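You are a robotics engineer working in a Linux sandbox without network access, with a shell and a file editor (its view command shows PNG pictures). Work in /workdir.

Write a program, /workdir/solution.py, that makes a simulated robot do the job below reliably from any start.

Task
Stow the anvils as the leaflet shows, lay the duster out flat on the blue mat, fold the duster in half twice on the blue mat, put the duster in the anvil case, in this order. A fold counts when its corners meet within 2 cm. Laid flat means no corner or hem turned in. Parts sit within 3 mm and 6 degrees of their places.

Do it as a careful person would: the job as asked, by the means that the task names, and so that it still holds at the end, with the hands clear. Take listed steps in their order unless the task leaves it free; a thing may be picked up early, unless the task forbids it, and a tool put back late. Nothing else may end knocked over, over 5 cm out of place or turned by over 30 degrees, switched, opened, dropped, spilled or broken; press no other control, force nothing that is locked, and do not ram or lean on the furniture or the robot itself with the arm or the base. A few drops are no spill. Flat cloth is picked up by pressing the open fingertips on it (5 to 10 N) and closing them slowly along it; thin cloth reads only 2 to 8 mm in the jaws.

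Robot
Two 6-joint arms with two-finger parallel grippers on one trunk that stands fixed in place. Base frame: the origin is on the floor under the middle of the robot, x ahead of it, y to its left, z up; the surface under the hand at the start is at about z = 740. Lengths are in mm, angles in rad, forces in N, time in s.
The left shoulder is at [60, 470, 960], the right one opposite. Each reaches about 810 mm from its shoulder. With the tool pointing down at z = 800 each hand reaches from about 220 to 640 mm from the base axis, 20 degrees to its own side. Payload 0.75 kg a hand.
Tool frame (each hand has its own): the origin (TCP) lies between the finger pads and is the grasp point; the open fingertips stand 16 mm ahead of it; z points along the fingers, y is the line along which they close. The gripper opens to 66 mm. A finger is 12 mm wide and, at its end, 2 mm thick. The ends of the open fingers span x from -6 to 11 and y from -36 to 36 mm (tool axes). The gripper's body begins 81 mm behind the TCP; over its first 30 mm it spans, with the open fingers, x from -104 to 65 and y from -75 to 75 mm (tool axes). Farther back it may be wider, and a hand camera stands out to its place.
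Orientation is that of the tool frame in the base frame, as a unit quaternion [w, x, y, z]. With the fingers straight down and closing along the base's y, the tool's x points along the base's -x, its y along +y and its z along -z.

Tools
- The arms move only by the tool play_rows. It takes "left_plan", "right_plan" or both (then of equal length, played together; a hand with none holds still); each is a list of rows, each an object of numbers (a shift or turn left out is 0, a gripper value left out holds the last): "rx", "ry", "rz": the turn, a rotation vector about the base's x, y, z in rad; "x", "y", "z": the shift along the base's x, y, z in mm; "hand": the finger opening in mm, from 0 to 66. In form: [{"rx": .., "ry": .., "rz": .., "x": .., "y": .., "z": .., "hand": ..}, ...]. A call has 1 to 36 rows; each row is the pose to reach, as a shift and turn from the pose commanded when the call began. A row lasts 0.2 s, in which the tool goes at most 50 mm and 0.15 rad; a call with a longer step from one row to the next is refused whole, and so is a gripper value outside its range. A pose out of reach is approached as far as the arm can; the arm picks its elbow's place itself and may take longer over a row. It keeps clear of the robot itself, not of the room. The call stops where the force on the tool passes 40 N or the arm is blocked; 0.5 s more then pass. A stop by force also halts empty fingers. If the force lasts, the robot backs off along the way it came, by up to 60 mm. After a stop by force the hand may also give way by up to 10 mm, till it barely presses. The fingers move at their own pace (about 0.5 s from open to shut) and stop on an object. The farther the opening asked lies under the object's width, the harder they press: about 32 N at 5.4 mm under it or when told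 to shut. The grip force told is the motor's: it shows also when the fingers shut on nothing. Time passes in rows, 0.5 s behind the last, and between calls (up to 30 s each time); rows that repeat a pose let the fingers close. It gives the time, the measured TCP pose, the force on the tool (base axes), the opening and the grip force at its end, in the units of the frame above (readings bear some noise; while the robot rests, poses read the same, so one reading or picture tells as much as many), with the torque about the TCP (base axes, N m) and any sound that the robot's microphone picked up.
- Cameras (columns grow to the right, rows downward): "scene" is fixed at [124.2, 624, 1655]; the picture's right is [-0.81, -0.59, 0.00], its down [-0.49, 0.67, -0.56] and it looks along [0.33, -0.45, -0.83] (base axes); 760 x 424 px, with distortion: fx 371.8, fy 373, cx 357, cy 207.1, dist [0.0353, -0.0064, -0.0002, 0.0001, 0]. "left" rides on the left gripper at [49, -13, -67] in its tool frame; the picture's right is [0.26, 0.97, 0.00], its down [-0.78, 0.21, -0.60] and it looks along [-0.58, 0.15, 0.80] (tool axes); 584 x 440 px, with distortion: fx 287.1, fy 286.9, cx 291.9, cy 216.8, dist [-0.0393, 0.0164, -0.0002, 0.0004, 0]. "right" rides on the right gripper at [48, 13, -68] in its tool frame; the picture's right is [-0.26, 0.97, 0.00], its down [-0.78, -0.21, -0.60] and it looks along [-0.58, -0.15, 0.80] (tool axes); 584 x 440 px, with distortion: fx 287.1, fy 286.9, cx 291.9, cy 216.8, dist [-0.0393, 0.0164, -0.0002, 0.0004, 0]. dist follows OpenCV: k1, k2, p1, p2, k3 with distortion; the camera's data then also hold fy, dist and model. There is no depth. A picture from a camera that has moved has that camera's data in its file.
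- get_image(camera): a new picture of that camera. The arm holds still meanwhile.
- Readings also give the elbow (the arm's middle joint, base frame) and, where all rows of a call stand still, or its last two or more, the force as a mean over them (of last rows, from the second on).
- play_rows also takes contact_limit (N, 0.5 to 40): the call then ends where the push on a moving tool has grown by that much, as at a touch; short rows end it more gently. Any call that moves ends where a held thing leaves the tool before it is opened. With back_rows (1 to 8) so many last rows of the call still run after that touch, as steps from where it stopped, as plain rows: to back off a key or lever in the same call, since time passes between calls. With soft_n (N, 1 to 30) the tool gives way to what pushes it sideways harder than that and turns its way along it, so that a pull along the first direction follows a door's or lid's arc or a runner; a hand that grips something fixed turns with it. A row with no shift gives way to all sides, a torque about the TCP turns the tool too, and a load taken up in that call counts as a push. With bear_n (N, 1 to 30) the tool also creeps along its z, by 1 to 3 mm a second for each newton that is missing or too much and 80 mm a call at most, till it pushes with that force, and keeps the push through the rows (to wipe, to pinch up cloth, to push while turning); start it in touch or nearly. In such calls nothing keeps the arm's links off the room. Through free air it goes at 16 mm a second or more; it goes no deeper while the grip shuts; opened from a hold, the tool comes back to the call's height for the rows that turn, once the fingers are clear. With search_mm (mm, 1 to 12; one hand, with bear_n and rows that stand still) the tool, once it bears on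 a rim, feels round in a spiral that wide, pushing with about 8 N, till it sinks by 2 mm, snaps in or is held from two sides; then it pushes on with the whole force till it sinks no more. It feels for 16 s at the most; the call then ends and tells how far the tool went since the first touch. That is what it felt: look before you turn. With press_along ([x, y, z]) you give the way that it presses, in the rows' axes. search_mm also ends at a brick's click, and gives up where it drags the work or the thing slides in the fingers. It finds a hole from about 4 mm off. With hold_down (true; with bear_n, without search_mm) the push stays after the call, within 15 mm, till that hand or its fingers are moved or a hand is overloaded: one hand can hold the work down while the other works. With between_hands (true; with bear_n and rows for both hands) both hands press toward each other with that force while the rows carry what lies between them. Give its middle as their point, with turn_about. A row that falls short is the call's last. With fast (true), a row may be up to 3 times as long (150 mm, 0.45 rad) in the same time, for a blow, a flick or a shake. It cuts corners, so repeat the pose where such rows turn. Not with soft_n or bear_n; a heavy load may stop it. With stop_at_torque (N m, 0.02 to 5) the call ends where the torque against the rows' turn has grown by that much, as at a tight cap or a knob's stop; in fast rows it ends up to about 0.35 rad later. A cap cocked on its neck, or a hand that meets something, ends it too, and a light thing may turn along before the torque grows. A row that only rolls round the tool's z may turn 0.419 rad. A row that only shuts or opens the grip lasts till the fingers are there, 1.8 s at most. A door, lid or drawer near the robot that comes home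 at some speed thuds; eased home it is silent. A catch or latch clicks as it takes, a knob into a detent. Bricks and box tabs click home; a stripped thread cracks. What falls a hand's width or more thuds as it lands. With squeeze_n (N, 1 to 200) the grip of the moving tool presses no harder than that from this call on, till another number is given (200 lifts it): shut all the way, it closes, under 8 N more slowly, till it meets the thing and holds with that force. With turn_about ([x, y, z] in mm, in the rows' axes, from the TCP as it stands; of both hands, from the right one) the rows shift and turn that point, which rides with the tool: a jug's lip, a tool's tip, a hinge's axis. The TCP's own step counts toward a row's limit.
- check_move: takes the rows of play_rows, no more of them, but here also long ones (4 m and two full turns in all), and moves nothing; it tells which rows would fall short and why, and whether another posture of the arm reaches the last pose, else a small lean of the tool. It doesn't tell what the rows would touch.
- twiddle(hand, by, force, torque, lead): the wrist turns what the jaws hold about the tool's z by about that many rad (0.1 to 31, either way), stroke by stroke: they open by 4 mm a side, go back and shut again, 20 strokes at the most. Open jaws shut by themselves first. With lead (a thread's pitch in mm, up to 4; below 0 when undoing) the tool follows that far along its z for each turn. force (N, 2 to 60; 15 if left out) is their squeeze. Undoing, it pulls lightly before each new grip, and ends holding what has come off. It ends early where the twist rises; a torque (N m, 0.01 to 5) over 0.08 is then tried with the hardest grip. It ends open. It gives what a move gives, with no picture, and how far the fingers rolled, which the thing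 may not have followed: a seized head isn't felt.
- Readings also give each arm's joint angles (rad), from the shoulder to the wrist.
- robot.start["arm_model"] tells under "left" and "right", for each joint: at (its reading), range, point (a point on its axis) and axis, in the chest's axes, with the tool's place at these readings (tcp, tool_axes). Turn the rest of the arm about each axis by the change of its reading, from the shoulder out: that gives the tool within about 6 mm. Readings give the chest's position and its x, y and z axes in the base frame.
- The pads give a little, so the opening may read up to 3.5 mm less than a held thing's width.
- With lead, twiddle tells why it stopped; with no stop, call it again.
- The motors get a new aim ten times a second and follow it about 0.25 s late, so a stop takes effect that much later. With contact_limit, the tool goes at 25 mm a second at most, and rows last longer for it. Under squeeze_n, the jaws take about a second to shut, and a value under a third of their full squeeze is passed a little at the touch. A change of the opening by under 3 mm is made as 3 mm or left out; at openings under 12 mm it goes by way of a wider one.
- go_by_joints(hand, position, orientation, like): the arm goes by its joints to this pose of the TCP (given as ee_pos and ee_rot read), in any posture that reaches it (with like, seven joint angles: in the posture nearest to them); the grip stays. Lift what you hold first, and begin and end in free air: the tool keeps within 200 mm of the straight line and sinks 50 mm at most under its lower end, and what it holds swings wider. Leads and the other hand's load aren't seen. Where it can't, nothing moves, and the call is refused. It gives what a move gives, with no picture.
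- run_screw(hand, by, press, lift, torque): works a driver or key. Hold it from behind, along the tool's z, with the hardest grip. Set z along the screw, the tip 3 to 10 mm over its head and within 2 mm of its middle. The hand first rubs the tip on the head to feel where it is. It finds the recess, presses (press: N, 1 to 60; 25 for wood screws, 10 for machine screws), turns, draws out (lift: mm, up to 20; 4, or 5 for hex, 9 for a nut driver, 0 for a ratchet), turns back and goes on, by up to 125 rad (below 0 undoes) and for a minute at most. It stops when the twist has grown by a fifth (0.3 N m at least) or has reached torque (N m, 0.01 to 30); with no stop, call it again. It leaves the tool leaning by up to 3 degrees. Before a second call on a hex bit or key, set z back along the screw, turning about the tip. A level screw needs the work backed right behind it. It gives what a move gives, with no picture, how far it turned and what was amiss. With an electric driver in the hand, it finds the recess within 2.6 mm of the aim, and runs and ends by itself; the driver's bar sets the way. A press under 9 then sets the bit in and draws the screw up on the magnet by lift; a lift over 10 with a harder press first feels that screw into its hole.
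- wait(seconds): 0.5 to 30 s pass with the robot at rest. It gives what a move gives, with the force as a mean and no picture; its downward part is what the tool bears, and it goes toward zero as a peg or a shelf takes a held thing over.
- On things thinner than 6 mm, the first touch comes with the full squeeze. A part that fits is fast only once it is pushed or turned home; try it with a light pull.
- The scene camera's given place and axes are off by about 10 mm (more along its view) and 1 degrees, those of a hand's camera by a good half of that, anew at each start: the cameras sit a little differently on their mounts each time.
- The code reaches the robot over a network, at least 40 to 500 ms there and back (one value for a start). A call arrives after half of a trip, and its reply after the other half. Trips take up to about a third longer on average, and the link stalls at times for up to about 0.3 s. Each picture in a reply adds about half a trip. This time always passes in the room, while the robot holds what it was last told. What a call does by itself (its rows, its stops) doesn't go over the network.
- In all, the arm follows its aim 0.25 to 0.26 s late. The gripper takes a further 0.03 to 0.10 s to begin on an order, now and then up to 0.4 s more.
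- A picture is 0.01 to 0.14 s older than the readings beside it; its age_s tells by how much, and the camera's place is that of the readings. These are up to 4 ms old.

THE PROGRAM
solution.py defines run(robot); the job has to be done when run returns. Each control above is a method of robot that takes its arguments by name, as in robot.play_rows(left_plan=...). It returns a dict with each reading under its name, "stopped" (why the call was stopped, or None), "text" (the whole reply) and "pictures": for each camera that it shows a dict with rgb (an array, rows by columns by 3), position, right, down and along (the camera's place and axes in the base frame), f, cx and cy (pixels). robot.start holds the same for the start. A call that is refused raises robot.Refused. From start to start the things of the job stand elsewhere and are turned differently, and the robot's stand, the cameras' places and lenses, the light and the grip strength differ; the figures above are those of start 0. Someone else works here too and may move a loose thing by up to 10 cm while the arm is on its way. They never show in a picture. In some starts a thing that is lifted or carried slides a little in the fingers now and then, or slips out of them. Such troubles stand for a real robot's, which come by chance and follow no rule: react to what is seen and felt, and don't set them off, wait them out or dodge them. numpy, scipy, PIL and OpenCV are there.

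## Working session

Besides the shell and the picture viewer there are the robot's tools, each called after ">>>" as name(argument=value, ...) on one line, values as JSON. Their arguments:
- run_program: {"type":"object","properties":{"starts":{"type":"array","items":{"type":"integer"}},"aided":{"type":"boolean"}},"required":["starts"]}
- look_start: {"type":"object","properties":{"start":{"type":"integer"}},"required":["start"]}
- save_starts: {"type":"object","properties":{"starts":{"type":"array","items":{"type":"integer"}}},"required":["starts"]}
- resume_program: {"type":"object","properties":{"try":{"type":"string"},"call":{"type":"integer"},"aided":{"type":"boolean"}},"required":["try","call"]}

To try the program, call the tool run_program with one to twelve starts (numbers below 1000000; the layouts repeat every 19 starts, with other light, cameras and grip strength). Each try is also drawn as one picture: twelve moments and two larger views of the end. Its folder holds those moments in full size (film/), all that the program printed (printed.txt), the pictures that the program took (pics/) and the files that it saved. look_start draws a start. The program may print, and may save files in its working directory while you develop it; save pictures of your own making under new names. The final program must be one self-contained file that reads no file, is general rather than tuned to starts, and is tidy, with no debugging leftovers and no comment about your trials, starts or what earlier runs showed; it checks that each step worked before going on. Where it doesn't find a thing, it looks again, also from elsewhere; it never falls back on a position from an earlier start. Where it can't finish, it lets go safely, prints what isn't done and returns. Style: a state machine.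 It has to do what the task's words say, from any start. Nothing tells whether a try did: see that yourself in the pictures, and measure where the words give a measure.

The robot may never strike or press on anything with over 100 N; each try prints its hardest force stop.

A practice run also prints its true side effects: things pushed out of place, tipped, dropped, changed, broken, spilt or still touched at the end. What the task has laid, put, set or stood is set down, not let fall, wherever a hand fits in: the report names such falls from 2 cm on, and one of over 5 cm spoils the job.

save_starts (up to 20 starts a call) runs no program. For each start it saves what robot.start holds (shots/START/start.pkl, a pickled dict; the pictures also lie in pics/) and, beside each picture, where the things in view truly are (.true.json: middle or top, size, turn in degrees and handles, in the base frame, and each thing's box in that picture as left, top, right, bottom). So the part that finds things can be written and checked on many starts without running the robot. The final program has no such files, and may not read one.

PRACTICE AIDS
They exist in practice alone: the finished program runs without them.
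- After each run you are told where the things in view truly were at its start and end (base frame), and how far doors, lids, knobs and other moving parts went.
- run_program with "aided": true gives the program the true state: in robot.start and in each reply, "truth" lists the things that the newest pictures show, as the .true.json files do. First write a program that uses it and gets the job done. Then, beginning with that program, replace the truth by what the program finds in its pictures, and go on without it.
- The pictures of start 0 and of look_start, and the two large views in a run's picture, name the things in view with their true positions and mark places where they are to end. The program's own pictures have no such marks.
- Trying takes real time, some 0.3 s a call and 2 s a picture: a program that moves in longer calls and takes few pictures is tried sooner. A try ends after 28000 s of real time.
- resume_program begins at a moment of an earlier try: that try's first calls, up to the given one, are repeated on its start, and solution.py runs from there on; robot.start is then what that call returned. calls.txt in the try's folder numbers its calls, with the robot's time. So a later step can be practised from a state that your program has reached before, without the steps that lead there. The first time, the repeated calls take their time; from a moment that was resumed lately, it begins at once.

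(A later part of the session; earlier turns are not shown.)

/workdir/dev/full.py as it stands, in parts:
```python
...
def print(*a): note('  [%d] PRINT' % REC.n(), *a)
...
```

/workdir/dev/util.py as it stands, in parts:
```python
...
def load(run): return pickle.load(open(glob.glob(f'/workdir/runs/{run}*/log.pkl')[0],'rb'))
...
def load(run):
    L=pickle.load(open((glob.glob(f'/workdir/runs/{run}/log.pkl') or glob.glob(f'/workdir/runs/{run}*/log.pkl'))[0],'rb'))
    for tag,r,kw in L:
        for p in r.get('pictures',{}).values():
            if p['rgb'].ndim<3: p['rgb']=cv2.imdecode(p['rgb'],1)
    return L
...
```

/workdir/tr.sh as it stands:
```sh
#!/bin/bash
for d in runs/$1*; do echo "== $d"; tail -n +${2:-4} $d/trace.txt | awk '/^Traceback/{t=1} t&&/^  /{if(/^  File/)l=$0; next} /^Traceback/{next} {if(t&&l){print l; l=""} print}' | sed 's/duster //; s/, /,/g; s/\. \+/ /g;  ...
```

>>> run_program(starts=[0,5,7,3,13,8], aided=true)

```text
start 0: the program ran to its end; ended at 456 s after 232 calls; force stops 0; side effects: none; picture: runs/036_start0/film.png
truly, at the start (base frame, mm): flat anvil middle [343.0, 333.0, 760.0], turned -102.0 degrees; vee anvil middle [315.0, 492.0, 763.0], turned 25.0 degrees; ball anvil middle [454.0, 553.0, 765.0], turned -93.0 degrees; spot anvil middle [284.0, 243.0, 767.0], turned -85.0 degrees; duster middle [484.0, -240.0, 741.0], its own corners [[300.0, -336.0, 741.0], [569.0, -420.0, 742.0], [658.0, -151.0, 743.0], [390.0, -67.0, 743.0]], 100% lying open; blue mat top [485.0, 25.0, 742.0], turned -90.0 degrees; anvil case top [488.0, 345.0, 748.0], turned -90.0 degrees; anvil case middle [525.0, 345.0, 760.0], turned -90.0 degrees
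truly, at the end (base frame, mm): flat anvil middle [625.0, 421.0, 776.0], turned -97.0 degrees; vee anvil middle [625.0, 368.0, 779.0], turned 89.0 degrees; ball anvil middle [625.0, 317.0, 781.0], turned -89.0 degrees; spot anvil middle [625.0, 270.0, 783.0], turned -45.0 degrees; duster middle [446.0, 55.0, 743.0], its own corners [[297.0, -89.0, 743.0], [578.0, -94.0, 744.0], [589.0, 190.0, 743.0], [308.0, 194.0, 743.0]], 100% lying open; anvil case top [488.0, 345.0, 748.0], turned -90.0 degrees; anvil case middle [525.0, 345.0, 760.0], turned -90.0 degrees

start 5: the program ran to its end; ended at 716 s after 317 calls; force stops 0; side effects: none; picture: runs/036_start5/film.png
truly, at the start (base frame, mm): flat anvil middle [332.0, 171.0, 760.0], turned -62.0 degrees; vee anvil middle [402.0, 380.0, 763.0], turned 86.0 degrees; ball anvil middle [464.0, 398.0, 765.0], turned 91.0 degrees; spot anvil middle [292.0, 108.0, 767.0], turned -96.0 degrees; duster middle [427.0, -396.0, 741.0], its own corners [[284.0, -545.0, 741.0], [565.0, -539.0, 742.0], [565.0, -256.0, 743.0], [284.0, -261.0, 743.0]], 100% lying open; blue mat top [485.0, -125.0, 742.0], turned -90.0 degrees; anvil case top [488.0, 195.0, 748.0], turned -90.0 degrees; anvil case middle [525.0, 195.0, 760.0], turned -90.0 degrees; leaflet middle [801.0, 82.0, 873.0], turned -88.0 degrees
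truly, at the end (base frame, mm): flat anvil middle [626.0, 270.0, 776.0], turned -81.0 degrees; vee anvil middle [624.0, 217.0, 779.0], turned 90.0 degrees; ball anvil middle [625.0, 167.0, 781.0], turned 94.0 degrees; spot anvil middle [625.0, 120.0, 783.0], turned -20.0 degrees; duster middle [452.0, -33.0, 751.0], its own corners [[309.0, -121.0, 743.0], [573.0, -89.0, 759.0], [576.0, -103.0, 746.0], [347.0, -49.0, 743.0]], 48% lying open; blue mat top [485.0, -125.0, 742.0], turned -90.0 degrees; anvil case top [488.0, 195.0, 748.0], turned -90.0 degrees; anvil case middle [525.0, 195.0, 760.0], turned -90.0 degrees

start 7: the program ran to its end; ended at 610 s after 282 calls; force stops 0; side effects: none; picture: runs/036_start7/film.png
truly, at the start (base frame, mm): flat anvil middle [291.0, 264.0, 760.0], turned -109.0 degrees; vee anvil middle [445.0, 455.0, 763.0], turned -130.0 degrees; ball anvil middle [340.0, 328.0, 765.0], turned 49.0 degrees; spot anvil middle [307.0, 194.0, 767.0], turned -101.0 degrees; duster middle [468.0, -336.0, 740.0], its own corners [[348.0, -487.0, 708.0], [625.0, -459.0, 742.0], [584.0, -179.0, 743.0], [306.0, -224.0, 743.0]], 100% lying open; blue mat top [485.0, -25.0, 742.0], turned -90.0 degrees; anvil case top [488.0, 295.0, 748.0], turned -90.0 degrees; anvil case middle [525.0, 295.0, 760.0], turned -90.0 degrees; red terminal nut middle [620.0, 645.0, 751.0], turned 90.0 degrees; brass test panel middle [697.0, 630.0, 810.0], turned -90.0 degrees; end cap middle [560.0, 680.0, 749.0], turned 90.0 degrees
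truly, at the end (base frame, mm): flat anvil middle [625.0, 374.0, 776.0], turned -122.0 degrees; vee anvil middle [623.0, 321.0, 779.0], turned -92.0 degrees; ball anvil middle [621.0, 271.0, 781.0], turned 47.0 degrees; spot anvil middle [619.0, 224.0, 783.0], turned -68.0 degrees; duster middle [422.0, -25.0, 745.0], its own corners [[295.0, -179.0, 743.0], [573.0, -151.0, 744.0], [540.0, 92.0, 743.0], [265.0, 94.0, 741.0]], 96% lying open; blue mat top [485.0, -25.0, 742.0], turned -90.0 degrees; anvil case top [486.0, 304.0, 748.0], turned -92.0 degrees; anvil case middle [522.0, 303.0, 760.0], turned -92.0 degrees

start 3: the program ran to its end; ended at 408 s after 200 calls; force stops 0; side effects: none; picture: runs/036_start3/film.png
truly, at the start (base frame, mm): flat anvil middle [303.0, 350.0, 760.0], turned -96.0 degrees; vee anvil middle [337.0, 555.0, 763.0], turned -157.0 degrees; ball anvil middle [510.0, 568.0, 765.0], turned 74.0 degrees; spot anvil middle [321.0, 433.0, 767.0], turned -15.0 degrees; duster middle [546.0, -207.0, 741.0], its own corners [[472.0, -396.0, 723.0], [729.0, -286.0, 742.0], [618.0, -25.0, 743.0], [361.0, -139.0, 741.0]], 100% lying open; blue mat top [485.0, 75.0, 742.0], turned -90.0 degrees; anvil case top [488.0, 395.0, 748.0], turned -90.0 degrees; anvil case middle [525.0, 395.0, 760.0], turned -90.0 degrees
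truly, at the end (base frame, mm): flat anvil middle [625.0, 470.0, 776.0], turned -99.0 degrees; vee anvil middle [625.0, 416.0, 779.0], turned -89.0 degrees; ball anvil middle [624.0, 367.0, 781.0], turned 72.0 degrees; spot anvil middle [625.0, 319.0, 783.0], turned -21.0 degrees; duster middle [405.0, 29.0, 753.0], its own corners [[465.0, -40.0, 743.0], [476.0, -17.0, 750.0], [477.0, -28.0, 748.0], [469.0, -35.0, 745.0]], 26% lying open; blue mat top [485.0, 75.0, 742.0], turned -90.0 degrees; anvil case top [488.0, 395.0, 748.0], turned -90.0 degrees; anvil case middle [525.0, 395.0, 760.0], turned -90.0 degrees

start 13: the program ran to its end; ended at 195 s after 102 calls; force stops 0; side effects: none; picture: runs/036_start13/film.png
truly, at the start (base frame, mm): flat anvil middle [312.0, 223.0, 760.0], turned -93.0 degrees; vee anvil middle [310.0, 330.0, 763.0], turned 54.0 degrees; ball anvil middle [324.0, 406.0, 765.0], turned -50.0 degrees; spot anvil middle [292.0, 152.0, 767.0], turned -79.0 degrees; duster middle [540.0, -427.0, 734.0], its own corners [[354.0, -520.0, 733.0], [618.0, -519.0, 637.0], [718.0, -351.0, 741.0], [452.0, -257.0, 745.0]], 88% lying open; blue mat top [485.0, -75.0, 742.0], turned -90.0 degrees; anvil case top [488.0, 245.0, 748.0], turned -90.0 degrees; anvil case middle [525.0, 245.0, 760.0], turned -90.0 degrees
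truly, at the end (base frame, mm): flat anvil middle [625.0, 321.0, 776.0], turned -58.0 degrees; vee anvil middle [625.0, 268.0, 779.0], turned 96.0 degrees; ball anvil middle [625.0, 217.0, 781.0], turned -35.0 degrees; duster middle [540.0, -427.0, 734.0], its own corners [[354.0, -520.0, 733.0], [618.0, -519.0, 637.0], [718.0, -351.0, 741.0], [452.0, -257.0, 745.0]], 88% lying open; blue mat top [485.0, -75.0, 742.0], turned -90.0 degrees; anvil case top [488.0, 245.0, 748.0], turned -90.0 degrees; anvil case middle [525.0, 245.0, 760.0], turned -90.0 degrees

start 8: the program ran to its end; ended at 424 s after 199 calls; force stops 0; side effects: none; picture: runs/036_start8/film.png
truly, at the start (base frame, mm): flat anvil middle [300.0, 152.0, 760.0], turned -82.0 degrees; vee anvil middle [372.0, 379.0, 763.0], turned -30.0 degrees; ball anvil middle [335.0, 251.0, 765.0], turned 136.0 degrees; spot anvil middle [295.0, 94.0, 767.0], turned 74.0 degrees; duster middle [537.0, -457.0, 738.0], its own corners [[441.0, -576.0, 667.0], [709.0, -558.0, 742.0], [630.0, -286.0, 743.0], [361.0, -370.0, 741.0]], 96% lying open; blue mat top [485.0, -125.0, 742.0], turned -90.0 degrees; anvil case top [488.0, 195.0, 748.0], turned -90.0 degrees; anvil case middle [525.0, 195.0, 760.0], turned -90.0 degrees
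truly, at the end (base frame, mm): flat anvil middle [626.0, 270.0, 776.0], turned -41.0 degrees; vee anvil middle [625.0, 218.0, 779.0], turned -90.0 degrees; ball anvil middle [625.0, 168.0, 781.0], turned 118.0 degrees; spot anvil middle [625.0, 119.0, 783.0], turned 142.0 degrees; duster middle [399.0, -28.0, 753.0], its own corners [[459.0, -85.0, 743.0], [473.0, -99.0, 745.0], [470.0, -96.0, 743.0], [463.0, -81.0, 743.0]], 27% lying open; blue mat top [485.0, -125.0, 742.0], turned -90.0 degrees; anvil case top [488.0, 195.0, 748.0], turned -90.0 degrees; anvil case middle [525.0, 195.0, 760.0], turned -90.0 degrees
```

```bash
cd /workdir; ./tr.sh 036 1 200
```

```text
== runs/036_start0
[78-83] check_case turn_to_duster
[83-90] check_flat hems [281 281 284 282] diag [402 395] area 77.6 at [480 -246] -19 err 2 top 744.0 
[95-103] check_flat hems [281 279 283 281] diag [400 396] area 76.6 at [458 -159] -17 err 2 top 744.0 
[107-111] check_flat hems [282 279 283 274] diag [398 393] area 76.1 at [449 52] -1 err 2 top 744.0 
[111-116] smooth_check_flat
[116-121] check_flat hems [283 280 283 280] diag [402 394] area 76.6 at [446 52] -2 err 1 top 745.0 
 [124] play_rows ['left hand out of reach,approached as far as the arm can: row 15 (row 15: the arm would meet the other arm; short by 6.0 mm and 0.017 rad)']
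 [124] PRINT Hitch in fold_once: a move fell short
[124-124] let_go check_flat
[124-131] check_flat hems [283 279 283 280] diag [401 394] area 76.5 at [446 52] -1 err 1 top 745.0 
 [134] play_rows ['left hand out of reach,approached as far as the arm can: row 15 (row 15: the arm would meet the other arm; short by 6.0 mm and 0.017 rad)']
 [134] PRINT Hitch in fold_once: a move fell short
[134-134] let_go check_flat
[134-141] check_flat hems [283 279 283 280] diag [401 394] area 76.7 at [446 52] -2 err 2 top 745.0 
 [144] play_rows ['left hand out of reach,approached as far as the arm can: row 14 (row 14: the arm would meet the other arm; short by 5.0 mm and 0.017 rad)']
 [144] PRINT Hitch in fold_once: a move fell short
[144-144] let_go check_flat
[144-153] check_flat hems [283 279 282 280] diag [401 394] area 76.7 at [446 52] -2 err 2 top 745.0 
 [154] play_rows ['left hand out of reach,approached as far as the arm can: row 15 (row 15: the arm would meet the other arm; short by 4.0 mm and 0.0 rad)']
 [154] PRINT Hitch in fold_once: a move fell short
[154-154] let_go check_flat
[154-164] check_flat hems [282 278 282 280] diag [400 393] area 76.6 at [446 52] -1 err 2 top 745.0 
 [165] play_rows ['left hand out of reach,approached as far as the arm can: row 16 (row 16: the arm would meet the other arm; short by 8.0 mm and 0.017 rad)']
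 [165] PRINT Hitch in fold_once: a move fell short
[165-165] let_go check_flat
[165-175] check_flat hems [282 278 282 280] diag [401 393] area 76.5 at [446 52] -2 err 2 top 745.0 
 [176] play_rows ['left hand out of reach,approached as far as the arm can: row 14 (row 14: the arm would meet the other arm; short by 13.0 mm and 0.017 rad)','right hand out of reach,approached as fa
 [176] PRINT Hitch in fold_once: a move fell short
[176-176] let_go check_flat
[176-184] check_flat hems [282 280 282 280] diag [401 394] area 76.6 at [446 52] -2 err 2 top 745.0 
 [187] play_rows ['left hand out of reach,approached as far as the arm can: row 14 (row 14: the arm would meet the other arm; short by 5.0 mm and 0.017 rad)']
 [187] PRINT Hitch in fold_once: a move fell short
[187-187] let_go check_flat
[187-194] check_flat hems [282 279 284 280] diag [402 394] area 76.5 at [446 53] -2 err 2 top 745.0 
 [197] play_rows ['left hand out of reach,approached as far as the arm can: row 14 (row 14: the arm would meet the other arm; short by 4.0 mm and 0.0 rad)']
 [197] PRINT Hitch in fold_once: a move fell short
[197-197] let_go check_flat
[197-206] check_flat hems [281 280 283 279] diag [401 393] area 76.7 at [446 52] -2 err 3 top 745.0 
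 [207] play_rows ['left hand out of reach,approached as far as the arm can: row 14 (row 14: the arm would meet the other arm; short by 3.0 mm and 0.0 rad)']
 [207] PRINT Hitch in fold_once: a move fell short
[207-207] let_go check_flat
[207-217] check_flat hems [281 279 284 280] diag [401 394] area 76.7 at [446 53] -2 err 2 top 745.0 
 [218] play_rows ['left hand out of reach,approached as far as the arm can: row 14 (row 14: the arm would meet the other arm; short by 3.0 mm and 0.0 rad)']
 [218] PRINT Hitch in fold_once: a move fell short
[218-218] let_go check_flat
[218-228] check_flat hems [283 278 283 280] diag [401 394] area 76.6 at [446 52] -2 err 2 top 745.0 
 [229] play_rows ['left hand out of reach,approached as far as the arm can: row 16 (row 16: the arm would meet the other arm; short by 8.0 mm and 0.017 rad)']
 [229] PRINT Hitch in fold_once: a move fell short
 [229] PRINT Stopped: a move fell short.
== runs/036_start13
 [25] held flat change [1 0.1 -1.8] err [-0.6 -0.4 1.2] lean 3 0
 [47] held vee change [-5 1.1 6 ] err [4.8 0.6 -4.5] lean 3 0
 [63] held ball change [-1.5 0.2 0.1] err [0.3 -0.5 0.4] lean 3 0
 [77] play_rows stopped in row 1 (left hand): the held thing left the tool; the commanded pose is now the measured one
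 [77] PRINT Hitch in insert_anvil: stopped in row 1 (left hand): the held thing left the tool; the commanded pose is now the measured one
[77-78] let_go find_anvil
 [101] PRINT Stopped: the spot anvil is nowhere to be seen.
== runs/036_start3
 [29] held flat change [0.8 -2 -1.5] err [-0 0.1 0.5] lean 3 0
 [45] held vee change [0.1 -1.5 -0.8] err [0.4 -0.9 -0 ] lean 0 3
[82-87] check_case turn_to_duster
[87-92] check_flat hems [282 280 261 280] diag [384 396] area 76.8 at [538 -205] 23 err 2 top 744.0 
[98-106] check_flat hems [278 280 281 279] diag [398 394] area 76.5 at [498 -165] 10 err 2 top 744.0 
[112-116] check_flat hems [282 279 285 277] diag [399 395] area 76.2 at [424 68] -5 err 1 top 744.0 
[122-126] check_flat hems [281 276 282 282] diag [400 392] area 76.1 at [427 72] -5 err 3 top 745.0 
[138-142] check_first_fold hems [134 278 143 284] diag [319 307] area 37.7 at [446 34] -1 D-A [-3 -8] C-B [-3 16] 
[154-157] check_second_fold hems [129 118 142 136] diag [191 180] area 18.6 at [406 32] -2 DCB-A [-4 -5 -2] [7 18 5] [8 7 3] MAX 26 
 [159] PRINT Hitch in stow_duster: the has moved
[159-159] let_go check_second_fold
[159-161] check_second_fold hems [129 119 141 136] diag [191 180] area 18.6 at [407 32] -0 DCB-A [-4 -5 -2] [7 18 5] [8 7 3] MAX 26 
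 [163] PRINT Hitch in stow_duster: the has moved
[163-163] let_go check_second_fold
[163-165] check_second_fold hems [128 119 141 136] diag [191 180] area 18.6 at [407 32] -0 DCB-A [-4 -5 -2] [7 18 5] [8 7 3] MAX 26 
 [167] PRINT Hitch in stow_duster: the has moved
[167-167] let_go check_second_fold
[167-169] check_second_fold hems [129 118 140 136] diag [190 179] area 18.5 at [407 32] -0 DCB-A [-4 -5 -2] [7 18 5] [8 7 3] MAX 26 
 [171] PRINT Hitch in stow_duster: the has moved
[171-171] let_go check_second_fold
[171-173] check_second_fold hems [128 120 139 136] diag [191 179] area 18.5 at [407 32] -0 DCB-A [-4 -5 -2] [7 18 5] [8 7 3] MAX 26 
 [175] PRINT Hitch in stow_duster: the has moved
[175-175] let_go check_second_fold
[175-177] check_second_fold hems [128 118 141 136] diag [190 179] area 18.5 at [407 32] -0 DCB-A [-4 -5 -2] [7 18 5] [8 7 3] MAX 26 
 [179] PRINT Hitch in stow_duster: the has moved
[179-179] let_go check_second_fold
[179-181] check_second_fold hems [128 119 141 136] diag [191 179] area 18.5 at [407 32] -0 DCB-A [-4 -5 -2] [7 18 5] [8 7 3] MAX 26 
 [183] PRINT Hitch in stow_duster: the has moved
[183-183] let_go check_second_fold
[183-185] check_second_fold hems [129 119 139 136] diag [190 179] area 18.5 at [407 32] -0 DCB-A [-4 -5 -2] [7 18 5] [8 7 3] MAX 26 
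 [187] PRINT Hitch in stow_duster: the has moved
[187-187] let_go check_second_fold
[187-189] check_second_fold hems [129 118 142 135] diag [191 180] area 18.5 at [407 32] -0 DCB-A [-4 -5 -2] [7 18 5] [8 7 3] MAX 26 
 [191] PRINT Hitch in stow_duster: the has moved
[191-191] let_go check_second_fold
[191-193] check_second_fold hems [128 116 143 136] diag [190 179] area 18.5 at [407 32] -0 DCB-A [-4 -5 -2] [7 18 5] [8 7 3] MAX 26 
 [195] PRINT Hitch in stow_duster: the has moved
[195-195] let_go check_second_fold
[195-197] check_second_fold hems [128 118 141 137] diag [191 179] area 18.6 at [407 32] -0 DCB-A [-4 -5 -2] [7 18 5] [8 7 3] MAX 26 
 [199] PRINT Hitch in stow_duster: the has moved
 [199] PRINT Stopped: the has moved.
== runs/036_start5
 [38] play_rows stopped in row 5 (left hand): the held thing left the tool; the commanded pose is now the measured one
 [38] PRINT Hitch in insert_anvil: stopped in row 5 (left hand): the held thing left the tool; the commanded pose is now the measured one
[38-39] let_go find_anvil
 [71] play_rows stopped in row 3 (left hand): it sank and bears again,or is held from two sides; the commanded pose is now the measured one
 [86] held spot change [-1.9 1.1 5.8] err [4.5 -1.4 -5.9] lean 3 1
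[91-96] check_case turn_to_duster
[96-101] check_flat hems [280 280 283 281] diag [401 394] area 77.3 at [428 -397] 0 err 2 top 744.0 
[105-109] check_flat hems [281 267 218 276] diag [394 338] area 65.6 at [443 -157] -9 err 6 top 761.0 
[114-121] check_flat hems [280 260 221 280] diag [390 342] area 64.5 at [423 -96] -15 err 18 top 759.0 
[126-133] check_flat hems [273 252 211 279] diag [387 326] area 61.8 at [417 -76] -13 err 17 top 761.0 
[138-145] check_flat hems [274 266 222 282] diag [388 347] area 64.4 at [416 -77] -14 err 19 top 762.0 
[145-150] smooth_check_flat
[150-155] check_flat hems [280 254 252 278] diag [374 377] area 67.0 at [416 -52] -23 err 14 top 763.0 
[159-165] check_flat hems [277 258 270 218] diag [368 356] area 63.0 at [439 -66] -9 err 2 top 775.0 
[165-169] smooth_check_flat
[169-173] check_flat hems [264 256 276 231] diag [365 361] area 63.3 at [442 -64] -6 err 2 top 770.0 
[177-181] check_flat hems [263 257 275 226] diag [365 357] area 62.5 at [443 -64] -6 err 2 top 770.0 
[181-185] smooth_check_flat
[185-189] check_flat hems [260 254 280 218] diag [357 359] area 60.9 at [457 -67] -1 err 2 top 774.0 
[189-193] smooth_check_flat
[193-197] check_flat hems [264 260 274 255] diag [396 347] area 67.3 at [424 -73] -4 err 2 top 766.0 
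[197-201] smooth_check_flat
[201-205] check_flat hems [268 260 275 263] diag [394 359] area 68.6 at [426 -77] -4 err 2 top 762.0 
[205-210] smooth_check_flat
[210-215] check_flat hems [270 280 273 262] diag [396 371] area 71.0 at [426 -75] -6 err 4 top 760.0 
[215-219] smooth_check_flat
[219-223] check_flat hems [262 278 277 280] diag [395 381] area 71.2 at [428 -72] -6 err 2 top 759.0 
[223-227] smooth_check_flat
[227-231] check_flat hems [274 279 277 279] diag [395 389] area 72.5 at [428 -78] -6 err 2 top 757.0 
[231-235] smooth_check_flat
[235-239] check_flat hems [280 277 276 276] diag [394 390] area 73.1 at [427 -81] -6 err 3 top 757.0 
 [244] play_rows stopped in row 17 (left hand): the held thing left the tool; the commanded pose is now the measured one
 [244] PRINT Hitch in fold_once: stopped in row 17 (left hand): the held thing left the tool; the commanded pose is now the measured one
[244-247] let_go check_flat
[247-254] check_flat hems [123 251 85 266] diag [281 275] area 26.5 at [476 -165] 19 err 107 top 784.0 
[258-262] check_flat hems [124 222 158 262] diag [265 292] area 34.5 at [442 -70] -16 err 117 top 781.0 
[268-271] check_flat hems [96 233 153 255] diag [271 274] area 32.4 at [455 -45] -5 err 109 top 781.0 
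[276-279] check_flat hems [84 232 149 241] diag [265 258] area 30.5 at [462 -21] 11 err 107 top 775.0 
[279-284] smooth_check_flat
[284-287] check_flat hems [124 244 152 253] diag [278 290] area 34.1 at [504 -100] -17 err 124 top 782.0 
[291-296] check_flat hems [125 212 114 203] diag [226 252] area 28.3 at [483 -22] 1 err 127 top 778.0 
[296-301] smooth_check_flat
[301-304] check_flat hems [89 208 189 230] diag [277 231] area 28.1 at [475 -134] 28 err 97 top 795.0 
[308-311] check_flat hems [110 214 175 238] diag [286 242] area 31.4 at [469 -106] 22 err 113 top 790.0 
 [316] PRINT Stopped: the step check_flat doesn't succeed.
== runs/036_start7
 [23] play_rows stopped in row 9 (left hand): the held thing left the tool; the commanded pose is now the measured one
 [23] PRINT Hitch in insert_anvil: stopped in row 9 (left hand): the held thing left the tool; the commanded pose is now the measured one
[23-24] let_go find_anvil
 [35] held flat change [0.4 2.5 -0.2] err [1.5 1.9 -0.4] lean 91 90
[33-40] right_anvil find_anvil
[111-116] check_case turn_to_duster
[116-121] check_flat hems [281 280 250 279] diag [374 396] area 74.9 at [463 -334] 6 err 3 top 744.0 
[125-131] check_flat hems [280 278 279 283] diag [398 394] area 76.6 at [492 -298] 24 err 2 top 744.0 
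[135-139] check_flat hems [164 300 284 279] diag [329 390] area 64.9 at [471 -126] 0 err 76 top 769.0 
[145-148] check_flat hems [146 250 185 277] diag [320 301] area 44.1 at [471 -36] 9 err 64 top 772.0 
[153-158] check_flat hems [144 272 239 276] diag [322 340] area 50.1 at [470 -30] 1 err 66 top 770.0 
[164-167] check_flat hems [140 243 241 281] diag [315 323] area 46.6 at [474 -30] 17 err 69 top 770.0 
 [171] CLOSE {'left case': 0}
[167-172] smooth_check_flat
[172-177] check_flat hems [150 214 218 282] diag [321 290] area 39.0 at [476 44] 44 err 68 top 776.0 
[182-184] check_flat hems [159 216 220 278] diag [345 269] area 35.4 at [448 2] 12 err 52 top 786.0 
[189-194] check_flat hems [149 210 224 278] diag [338 266] area 34.6 at [424 -13] 6 err 43 top 785.0 
[194-198] smooth_check_flat
[198-201] check_flat hems [213 246 227 280] diag [326 358] area 54.4 at [439 -44] -11 err 64 top 780.0 
[205-209] check_flat hems [187 264 233 279] diag [344 340] area 51.9 at [452 -24] -5 err 75 top 773.0 
[209-214] smooth_check_flat
[214-219] check_flat hems [272 207 252 280] diag [330 380] area 60.5 at [452 -71] -15 err 9 top 784.0 
[223-228] check_flat hems [276 181 253 279] diag [335 359] area 58.2 at [445 -57] -6 err 4 top 779.0 
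[228-234] smooth_check_flat
[234-239] check_flat hems [246 270 275 279] diag [362 393] area 69.9 at [425 -43] 4 err 1 top 767.0 
[244-249] check_flat hems [247 233 264 278] diag [356 365] area 65.3 at [436 -38] 2 err 1 top 772.0 
[249-254] smooth_check_flat
[254-259] check_flat hems [247 271 267 279] diag [359 393] area 69.9 at [423 -37] 3 err 1 top 767.0 
[265-270] check_flat hems [247 236 270 278] diag [361 367] area 66.2 at [434 -40] 2 err 1 top 764.0 
[270-276] smooth_check_flat
[276-281] check_flat hems [247 273 274 278] diag [364 393] area 70.8 at [419 -38] 5 err 2 top 766.0 
 [281] PRINT Stopped: the lies out of reach.
== runs/036_start8
 [73] held spot change [0.1 0.8 2.4] err [2.5 -0.9 -1.5] lean 2 1
[78-83] check_case turn_to_duster
[83-88] check_flat hems [282 280 209 284] diag [347 396] area 70.4 at [543 -430] 14 err 3 top 745.0 
[95-99] check_flat hems [284 281 212 285] diag [350 398] area 70.2 at [545 -427] 14 err 1 top 745.0 
[107-111] check_flat hems [282 281 222 281] diag [356 396] area 73.2 at [552 -414] 22 err 1 top 745.0 
[115-119] check_flat hems [282 275 234 279] diag [398 356] area 69.4 at [509 -189] 12 err 3 top 764.0 
[124-129] check_flat hems [281 276 280 279] diag [395 395] area 75.4 at [440 -90] -6 err 2 top 750.0 
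[140-143] check_first_fold hems [136 279 141 283] diag [326 301] area 37.6 at [459 -101] -1 D-A [-2 -18] C-B [-1 -2] 
[153-156] check_second_fold hems [139 130 127 135] diag [194 182] area 17.5 at [411 -24] -2 DCB-A [-4 -4 0] [10 -18 2] [7 -15 0] MAX 21 
 [158] PRINT Hitch in stow_duster: the has moved
[158-158] let_go check_second_fold
[158-160] check_second_fold hems [139 129 126 134] diag [192 181] area 17.5 at [410 -24] -2 DCB-A [-4 -4 0] [10 -18 2] [7 -15 0] MAX 21 
 [162] PRINT Hitch in stow_duster: the has moved
[162-162] let_go check_second_fold
[162-164] check_second_fold hems [139 129 127 134] diag [193 181] area 17.6 at [411 -24] -2 DCB-A [-4 -4 0] [10 -18 2] [7 -15 0] MAX 21 
 [166] PRINT Hitch in stow_duster: the has moved
[166-166] let_go check_second_fold
[166-168] check_second_fold hems [139 129 128 135] diag [194 181] area 17.6 at [411 -24] -2 DCB-A [-4 -4 0] [10 -18 2] [7 -15 0] MAX 21 
 [170] PRINT Hitch in stow_duster: the has moved
[170-170] let_go check_second_fold
[170-172] check_second_fold hems [139 129 127 135] diag [193 181] area 17.6 at [410 -24] -2 DCB-A [-4 -4 0] [10 -18 2] [7 -15 0] MAX 21 
 [174] PRINT Hitch in stow_duster: the has moved
[174-174] let_go check_second_fold
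[174-176] check_second_fold hems [138 128 128 135] diag [193 180] area 17.5 at [410 -24] -2 DCB-A [-4 -4 0] [10 -18 2] [7 -15 0] MAX 21 
 [178] PRINT Hitch in stow_duster: the has moved
[178-178] let_go check_second_fold
[178-180] check_second_fold hems [138 129 128 134] diag [193 181] area 17.5 at [411 -24] -2 DCB-A [-4 -4 0] [10 -18 2] [7 -15 0] MAX 21 
 [182] PRINT Hitch in stow_duster: the has moved
[182-182] let_go check_second_fold
[182-184] check_second_fold hems [138 129 127 136] diag [193 181] area 17.5 at [411 -24] -2 DCB-A [-4 -4 0] [10 -18 2] [7 -15 0] MAX 21 
 [186] PRINT Hitch in stow_duster: the has moved
[186-186] let_go check_second_fold
[186-188] check_second_fold hems [138 130 127 135] diag [193 181] area 17.5 at [411 -24] -3 DCB-A [-4 -4 0] [10 -18 2] [7 -15 0] MAX 21 
 [190] PRINT Hitch in stow_duster: the has moved
[190-190] let_go check_second_fold
[190-192] check_second_fold hems [139 128 128 134] diag [193 181] area 17.5 at [410 -24] -2 DCB-A [-4 -4 0] [10 -18 2] [7 -15 0] MAX 21 
 [194] PRINT Hitch in stow_duster: the has moved
[194-194] let_go check_second_fold
[194-196] check_second_fold hems [138 129 127 134] diag [193 180] area 17.5 at [410 -24] -3 DCB-A [-4 -4 0] [10 -18 2] [7 -15 0] MAX 21 
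 [198] PRINT Hitch in stow_duster: the has moved
 [198] PRINT Stopped: the has moved.
```

```bash
cd /workdir; python top.py 520 0.75 3 036_start5:101,109,121 036_start7:121,131,139; python - <<'E'
import sys; sys.path.insert(0,'/workdir/dev')
import pickle,numpy as np
np.set_printoptions(precision=1,suppress=True)
for r,a,b in (('036_start5',101,106),('036_start7',121,136)):
    L=pickle.load(open(f'/workdir/runs/{r}/log.pkl','rb'))
    for n in range(a,b):
        t,x,k=L[n]; print(n,t,[ (s,len(v)) for s,v in k.items() if 'plan' in s],np.array(x['right_ee_pos']),np.array(x['right_force']),np.array(x['left_ee_pos']),np.array(x['left_force']))
E
```

```text
Traceback (most recent call last):
  File "<stdin>", line 7, in <module>
KeyError: 'right_ee_pos'
```

View /workdir/tmp/a.png

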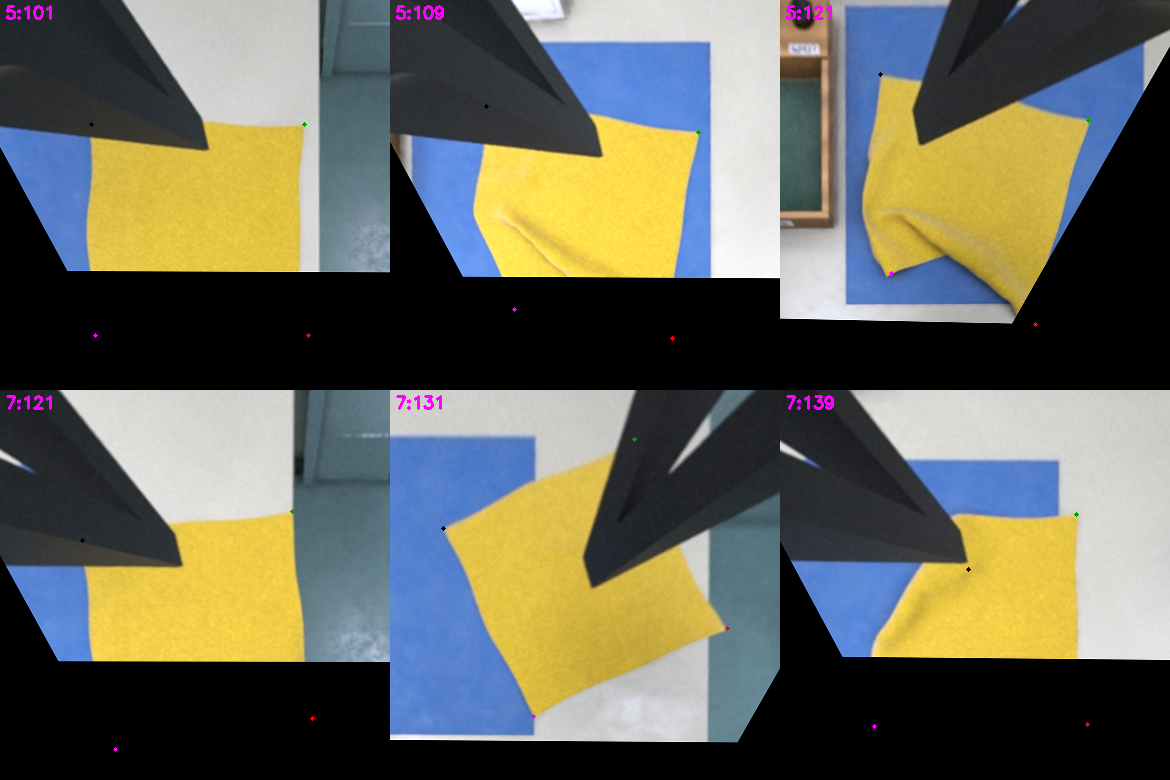

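```bash
cd /workdir; grep -l "left the tool" runs/*/trace.txt runs/*/printed.txt 2>/dev/null | while read f; do echo $f $(grep "left the tool" $f | head -3 | cut -c1-70); done; cat > calls.py <<'E'
import sys,pickle,glob,numpy as np
np.set_printoptions(precision=0,suppress=True)
L=pickle.load(open(glob.glob(f'/workdir/runs/{sys.argv[1]}/log.pkl')[0],'rb'))
for n in range(int(sys.argv[2]),int(sys.argv[3])+1):
    t,x,k=L[n]
    if 'right_ee_pos' not in x: continue
    S=[s[:-5] for s in k if 'plan' in s]
    print(n,t[:4],'%.0f'%x['clock'],*[f"{s[0]}{len(k[s+'_plan'])} {np.array(x[s+'_ee_pos']).round().astype(int)} F{np.array(x[s+'_force']).round().astype(int)} g{x[s+'_finger_gap']:.1f}" for s in S], x.get('sound') or '')
E
python calls.py 036_start5 101 105; python calls.py 036_start7 121 135; python calls.py 036_start5 239 246; nproc
```

```text
runs/008_start0/trace.txt [18] play_rows stopped in row 6 (left hand): the held thing left the
runs/009_start0/trace.txt [191] play_rows stopped in row 3 (right hand): the held thing left t
runs/009_start12/trace.txt [38] play_rows stopped in row 7 (left hand): the held thing left the [119] play_rows stopped in row 5 (right hand): the held thing left t [180] play_rows stopped in row 4 (right hand): the held thing left t
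runs/009_start13/trace.txt [17] play_rows stopped in row 6 (right hand): the held thing left th
runs/009_start8/trace.txt [59] play_rows stopped in row 4 (right hand): the held thing left th
runs/014_start12/trace.txt [45] play_rows stopped in row 7 (right hand): the held thing left th
runs/016_start16/trace.txt [42] play_rows stopped in row 3 (right hand): the held thing left th
runs/032_start5/trace.txt [95] play_rows stopped in row 8 (left hand): the held thing left the
runs/033_start7/trace.txt [23] play_rows stopped in row 5 (left hand): the held thing left the
runs/034_start15/trace.txt [32] play_rows stopped in row 7 (left hand): the held thing left the
runs/034_start18/trace.txt [36] play_rows stopped in row 4 (left hand): the held thing left the
runs/036_start13/trace.txt [77] play_rows stopped in row 1 (left hand): the held thing left the [77] PRINT Hitch in insert_anvil: stopped in row 1 (left hand): the
runs/036_start5/trace.txt [38] play_rows stopped in row 5 (left hand): the held thing left the [38] PRINT Hitch in insert_anvil: stopped in row 5 (left hand): the [244] play_rows stopped in row 17 (left hand): the held thing left t
runs/036_start7/trace.txt [23] play_rows stopped in row 9 (left hand): the held thing left the [23] PRINT Hitch in insert_anvil: stopped in row 9 (left hand): the
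102 play 188 r14 [ 432 -282  806] F[2 1 4] g0.0 
103 play 191 r7 [ 431 -281  760] F[-2 -1 11] g0.0 
104 play 198 r29 [467 -37 761] F[12  8  7] g0.0 
105 play 199 r5 [450 -21 809] F[ 3  4 -6] g0.0 
122 play 221 r14 [ 576 -200  806] F[-6 -4  2] g0.0 
123 play 224 r7 [ 577 -199  761] F[-5 -3  9] g0.0 
124 play 227 r11 [ 556 -120  765] F[-12  -9   1] g0.0 
125 play 228 r5 [ 555 -120  809] F[19 12 -4] g0.0 
126 play 232 r14 [ 334 -306 1070] F[8 4 1] g66.1 
128 play 235 r8 [ 350 -462 1068] F[5 0 2] g66.1 
130 play 239 r13 [ 343 -160 1069] F[-6 -8 -4] g66.1 
132 play 243 r11 [ 414 -203  805] F[1 1 2] g0.0 
133 play 245 r7 [ 414 -204  760] F[-4 -3 13] g0.0 
134 play 251 r24 [433  -6 761] F[12  8  7] g0.0 
135 play 253 r5 [412  14 810] F[14 19 -2] g0.0 
240 play 507 r17 [550 -98 818] F[-14 -11   1] g35.5 l17 [308 -65 818] F[-6 17  2] g35.7 
242 play 510 r8 [550 -97 761] F[-15 -13  10] g35.4 l8 [308 -64 761] F[-5 12  8] g35.5 
243 play 516 r2 [550 -96 761] F[-3 -1  8] g8.0 l2 [306 -66 760] F[-4  9  7] g1.8 
244 play 521 r17 [ 570 -215  901] F[6 4 1] g2.2 l17 [ 327 -191  896] F[-6 16 -1] g0.0 
245 play 524 r12 [554 -96 778] F[-14 -12   2] g2.2 l12 [311 -70 788] F[-2  4  2] g0.0 
246 play 525 r1 [554 -94 777] F[6 6 1] g40.3 l1 [311 -70 788] F[-3  7  1] g40.0 
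2
```

```bash
cd /workdir; for r in 027 028 029 030 031; do ./tr.sh $r 1 150 | grep -v CLOSE | head -40; done | cut -c1-130 | head -90
```

```text
== runs/027_start1
rough [474 -20 0] 1.163510799407959 [522 328 0] 1.5179856746624552 [np.float64(0.8671875),np.float64(0.984375)]
left 231 [474 -20 0] [523.6 288.6 2 ]
right 205 [488.3 -31.4 0.9] [523.6 289.7 0.8]
{'press': 3,'o1': 36,'in': 9,'o2': 38,'tr': (50,6,4.5)}
[13] tow 0 [[356,-473,668],[636,-475,688],[619,-236,741],[338,-259,741]] 745.0 0.86 gaps 66.1 66.1
 plan [488.4 -389.5 4 ] [465.2 -273.3 742 ] [430 57.5 742 ] -15.0
 pinch right tilt 0 z 2.4 f 9.4 slid 1 f 8.4 GAP 2.7
[25] tow 1 [[342,-452,741],[623,-431,742],[576,-231,743],[366,-233,743]] 768.0 0.91 gaps 66.1 65.7
 plan [483.6 -347.6 1.1] [466.4 -230.4 742 ] [430 57.5 742 ] -15.0
 pinch right tilt 0 z 3.5 f 7.6 slid 1 f 7.7 GAP 2.3
[35] tow 2 [[397,-388,741],[568,-366,742],[563,-205,743],[383,-204,743]] 771.0 0.67 gaps 66.1 66.1
 plan [479.8 -305.1 2.6] [459.5 -188.4 742 ] [430 57.5 742 ] -15.0
 touch right [-5.6 -3.7 7.8] [-1.1 -1.9 2.8] 2
 [-6 -8.4 1.9] [-0 1.5 3.1]
[41] tow 3 [[448,-249,743],[501,-230,743],[540,-87,756],[394,-105,745]] 777.0 0.49 gaps 66.1 66.1
 plan [483.3 -151.6 31.7] [349.2 -96.4 742 ] [360 57.5 742 ] -85.0
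 touch left [-7.2 14.3 8.7] [-0.2 1.9 2.8] 2
 [5.4 -10.7 -3.7] [-2.6 -3.4 1.5]
[50] flat [[446,-248,743],[501,-230,743],[540,-87,756],[394,-104,744]] 777.0 0.49 gaps 65.7 66.1
 pinch left tilt 43 z 5.0 f 9.7 slid 13 f 8.4 GAP 0.0
 pinch right tilt 26 z 3.1 f 9.9 slid 6 f 9.0 GAP 0.0
 hanging 60 corners [[446,-248,743],[501,-230,743],[540,-87,756],[394,-104,744]] gaps 0.0 0.0
 MISS [51.7 -144.1 -1 ] [-39.3 -142.9 -13 ]
[66] fold 1 [[446,-248,743],[501,-230,743],[540,-87,756],[394,-104,744]] 777.0 0.49 gaps 66.1 66.1
 hem look 69
 pinch right tilt 22 z 3.1 f 7.9 slid 1 f 8.2 GAP 0.0
 pinch left tilt 20 z 5.2 f 7.8 slid 2 f 8.7 GAP 2.3
 pinched corners [[437,-244,743],[518,-217,747],[539,-85,756],[397,-100,743]] gaps 2.3 0.0
 File "solution.py",line 796,in follow
<run_path>.GiveUp: a pose is out of the left arm's reach

== runs/027_start13
rough [468 -74 0] 1.7574069499969482 [505.4 251.7 -5 ] 0.9292877808245207 [np.float64(0.9375),np.float64(1.0)]
left 300 [476.3 -75 -1.7] [526.5 244.2 -1.6]
right 154 [479.3 -76.5 -1.5] [528.2 242.9 -1.5]
{'press': 3,'o1': 36,'in': 9,'o2': 38,'tr': (50,6,4.5)}
[13] tow 0 [[352,-521,733],[616,-520,637],[716,-352,741],[451,-258,745]] 745.0 0.88 gaps 65.9 65.9
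 plan [536.7 -440.3 -19.9] [543.9 -317.9 742 ] [410 41.2 742 ] -35.0
 pinch right tilt 0 z 3.2 f 8.7 slid 2 f 9.1 GAP 2.1
== runs/028_start1
rough [474 -20 0] 1.163510799407959 [522 328 0] 1.5179856746624552 [np.float64(0.8671875),np.float64(0.984375)]
left 231 [474 -20 0] [523.6 288.6 2 ]
right 205 [488.3 -31.4 0.9] [523.6 289.7 0.8]
{'press': 3,'o1': 36,'in': 9,'o2': 38,'tr': (50,6,4.5)}
[13] tow 0 [[355,-473,668],[635,-476,688],[618,-237,741],[337,-259,741]] 745.0 0.86 gaps 66.1 66.1
 plan [487.4 -389.9 3.9]
 File "solution.py",line 1174,in lay_out
KeyError: 'dside'

== runs/028_start17
rough [486 -20 0] 1.4511027336120605 [534 310 0] 1.2474860035895006 [np.float64(0.9921875),np.float64(1.0)]
left 301 [488.8 -20.9 1.1] [523.7 300.1 1.1]
right 178 [488.2 -21.9 1 ] [522.7 299.2 1.1]
{'press': 3,'o1': 36,'in': 9,'o2': 38,'tr': (50,6,4.5)}
[13] tow 0 [[322,-471,713],[594,-466,644],[666,-283,741],[392,-219,744]] 745.0 0.86 gaps 65.9 65.9
 plan [495.4 -389 -13.4]
 File "solution.py",line 1174,in lay_out
KeyError: 'dside'

== runs/028_start3
rough [480 76 0] 1.4842948913574219 [528 394 0] 1.3386451857195425 [np.float64(0.640625),np.float64(0.984375)]
left 237 [479.9 70.1 -0.5] [521.5 391.5 -0.2]
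right 100 [480.2 69.6 -1.4] [521 390.7 -1 ]
{'press': 3,'o1': 36,'in': 9,'o2': 38,'tr': (50,6,4.5)}
[13] tow 0 [[466,-398,723],[723,-289,742],[613,-28,743],[356,-141,741]] 744.0 1.0 gaps 66.1 66.1
 plan [539.6 -215.1 23.2] [450.9 -107.8 742 ] [407.4 209.2 742 ] (0,8,-39,-1)
 left [7.6 -6.3 -5.2] [-4.2 -0.9 -3.1]
[22] tow 1 [[280,-105,743],[555,-131,744],[587,151,743],[308,178,743]] 744.0 1.0 gaps 65.5 66.1
 plan [432.6 22.6 -6.1] [490.6 134.6 742 ] [493 194.5 742 ] (0,24,46,0)
 left [9.8 -9.6 -1.5] [-6 -8.2 -2.4]
[32] tow 2 [[308,-76,743],[564,-73,744],[586,210,743],[304,208,743]] 767.0 1.0 gaps 65.8 66.1
[35] flat [[308,-76,743],[564,-73,744],[586,210,743],[304,208,743]] 767.0 1.0 gaps 65.8 66.1
 pinch right tilt 9 z 2.5 f 10.4 slid 3 f 8.1 GAP 2.4
 pinch left tilt 23 z -0.5 f 9.2 slid 1 f 7.9 GAP 2.4
 hanging 45 corners [[307,-11,758],[585,-28,776],[590,-22,766],[312,-10,762]] gaps 2.4 2.4
 MISS [-6 -11 0] [-1 7 2]
[52] fold 1 [[307,-19,743],[587,10,746],[588,3,744],[313,-8,743]] 763.0 0.48 gaps 65.5 65.5
 hem look 55
 pinch right tilt 22 z 4.2 f 11.6 slid 4 f 9.4 GAP 6.3
== runs/029_start1
rough [474 -20 0] 1.163510799407959 [522 328 0] 1.5179856746624552 [np.float64(0.8671875),np.float64(0.984375)]
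left 231 [474 -20 0] [523.6 288.6 2 ]
right 205 [488.3 -31.4 0.9] [523.6 289.7 0.8]
{'press': 3,'o1': 36,'in': 9,'o2': 38,'tr': (44,4,3),'dside': 30,'lean': 0}
[13] tow 0 [[357,-473,668],[637,-475,688],[620,-236,741],[339,-259,741]] 745.0 0.86 gaps 66.1 66.1
 plan [488.9 -389.4 4 ]
 look 15 right [-0.7 -2.4 2 ] None
 pinch right tilt 2 z -0.3 f 7.9 slid 2 f 5.5 GAP 2.3
[22] tow 1 [[430,-495,705],[695,-421,742],[605,-159,745],[351,-241,741]] 765.0 0.97 gaps 66.1 66.1
```

```bash
cd /workdir; pip list 2>/dev/null | head -30 | tr -s ' ' | tr '\n' ';'; which gcc g++ clang cc; ls -t dev | head -12; for d in runs/0{11,12,13,14,15,16,17,18,19,20,23,29,31}_*; do echo -n "$d: "; grep -E "\] (tow [0-9]|flat|towed|laid)" $d/trace.txt | sed -E 's/.*\]\] //; s/ gaps.*//; s/\.0 / /' | tr '\n' '|'; echo; done
```

```text
res.py
rec.py
full.py
ed.py
adata.py
a2.py
a1.py
e18.py
c6.py
e17.py
e16.py
c7.py
runs/011_start0: 
runs/011_start10: 
runs/011_start12: 
runs/011_start15: 
runs/011_start16: 
runs/011_start3: 
runs/011_start5: 
runs/011_start7: 
runs/012_start0: 
runs/012_start12: 
runs/012_start13: 
runs/012_start3: 
runs/012_start7: 
runs/012_start8: 
runs/013_start0: 776 0.9|
runs/013_start12: 768 0.9|
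runs/013_start13: 775 0.95|
runs/013_start3: 782 0.97|
runs/013_start7: 
runs/013_start8: 776 0.94|
runs/014_start0: 779 0.88|
runs/014_start12: 775 0.96|
runs/014_start13: 779 0.95|
runs/014_start3: 
runs/014_start7: 779 0.93|
runs/014_start8: 776 0.96|
runs/015_start0: 
runs/015_start10: 
runs/015_start12: 
runs/015_start15: 
runs/015_start16: 
runs/015_start5: 
runs/016_start0: 
runs/016_start10: 
runs/016_start16: 
runs/016_start7: 
runs/017_start0: 
runs/017_start12: 
runs/017_start13: 
runs/017_start7: 
runs/018_start0: 819 0.85|
runs/018_start13: 778 0.94|
runs/018_start7: 775 0.96|
runs/019_start0: 
runs/019_start12: 
runs/019_start3: 
runs/019_start7: 
runs/020_start0: 
runs/020_start12: 
runs/020_start3: 
runs/020_start7: 
runs/023_start1: 745 0.86|762 0.92|775 0.9|
runs/023_start13: 745 0.88|744 1.0|744 1.0|744 1.0|
runs/023_start3: 744 1.0|744 1.0|744 1.0|746 1.0|
runs/023_start8: 745 0.96|
runs/029_start1: 745 0.86|765 0.97|763 0.98|763 0.98|763 0.98|763 0.98|763 0.98|
runs/029_start17: 745 0.86|747 0.98|747 1.0|747 1.0|747 1.0|747 1.0|
runs/029_start3: 744 1.0|744 1.0|745 1.0|745 1.0|
runs/029_start8: 745 0.96|745 1.0|744 1.0|744 1.0|744 1.0|
runs/031_start1: 745 0.86|760 1.0|767 0.95|759 0.88|762 0.9|
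runs/031_start11: 744 0.96|744 1.0|744 1.0|760 1.0|
runs/031_start2: 744 0.98|744 1.0|744 1.0|744 1.0|
runs/031_start4: 744 0.92|744 1.0|744 1.0|744 1.0|which: no gcc in (/usr/local/sbin:/usr/local/bin:/usr/sbin:/usr/bin:/sbin:/bin)
which: no g++ in (/usr/local/sbin:/usr/local/bin:/usr/sbin:/usr/bin:/sbin:/bin)
which: no clang in (/usr/local/sbin:/usr/local/bin:/usr/sbin:/usr/bin:/sbin:/bin)
which: no cc in (/usr/local/sbin:/usr/local/bin:/usr/sbin:/usr/bin:/sbin:/bin)
```

```bash
cd /workdir; python - <<'E'
import json,glob,numpy as np
for s in range(39):
    T={}
    for f in glob.glob(f'shots/{s}/**/*.true.json',recursive=True):
        d=json.load(open(f)); d=d if isinstance(d,list) else d.get('things',d)
        for o in d: T[o['name']]=o
    m=np.array(T['blue mat']['top']); C=np.array(T['duster']['own_corners'])-m
    h=C[2]-C[3]
    if s<19 or s in(19,20,21,24): print(s,'yc',m[1],'A',(C[3,:2]+200).astype(int),'B',(C[2,:2]+200).astype(int),'yaw %.0f'%np.degrees(np.arctan2(h[1],h[0])),'hang',C[:2,2].astype(int))
E
```

```text
0 yc 25.0 A [105 108] B [373  24] yaw -17 hang [-1  0]
1 yc -25.0 A [ 53 -30] B [334  -7] yaw 5 hang [-74 -54]
2 yc -25.0 A [149  23] B [428 -12] yaw -7 hang [-15 -55]
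3 yc 75.0 A [ 76 -14] B [333 100] yaw 24 hang [-19   0]
4 yc -25.0 A [96 18] B [373 -37] yaw -11 hang [-20 -76]
5 yc -125.0 A [-1 64] B [280  69] yaw 1 hang [-1  0]
6 yc -125.0 A [154  98] B [417   1] yaw -20 hang [-1 -8]
7 yc -25.0 A [21  1] B [299  46] yaw 9 hang [-34   0]
8 yc -125.0 A [ 76 -45] B [345  39] yaw 17 hang [-75   0]
9 yc -25.0 A [32 30] B [312   4] yaw -5 hang [ -8 -37]
10 yc -25.0 A [77 67] B [356 104] yaw 8 hang [-1  0]
11 yc 25.0 A [40 23] B [317 -27] yaw -10 hang [-13 -67]
12 yc -125.0 A [56 55] B [338  52] yaw -1 hang [-1  0]
13 yc -75.0 A [167  18] B [433 -76] yaw -19 hang [  -9 -105]
14 yc -125.0 A [183  78] B [447 -19] yaw -20 hang [ -1 -39]
15 yc -25.0 A [ 59 104] B [328  19] yaw -18 hang [-1 -1]
16 yc -25.0 A [83 76] B [360  29] yaw -10 hang [-1 -1]
17 yc -25.0 A [105   6] B [379 -61] yaw -14 hang [-29 -98]
18 yc -25.0 A [108  64] B [364 -55] yaw -25 hang [ -1 -72]
19 yc 25.0 A [105 108] B [373  24] yaw -17 hang [-1  0]
20 yc -25.0 A [ 53 -30] B [334  -7] yaw 5 hang [-74 -54]
21 yc -25.0 A [149  23] B [428 -12] yaw -7 hang [-15 -55]
24 yc -125.0 A [-1 64] B [280  69] yaw 1 hang [-1  0]
```

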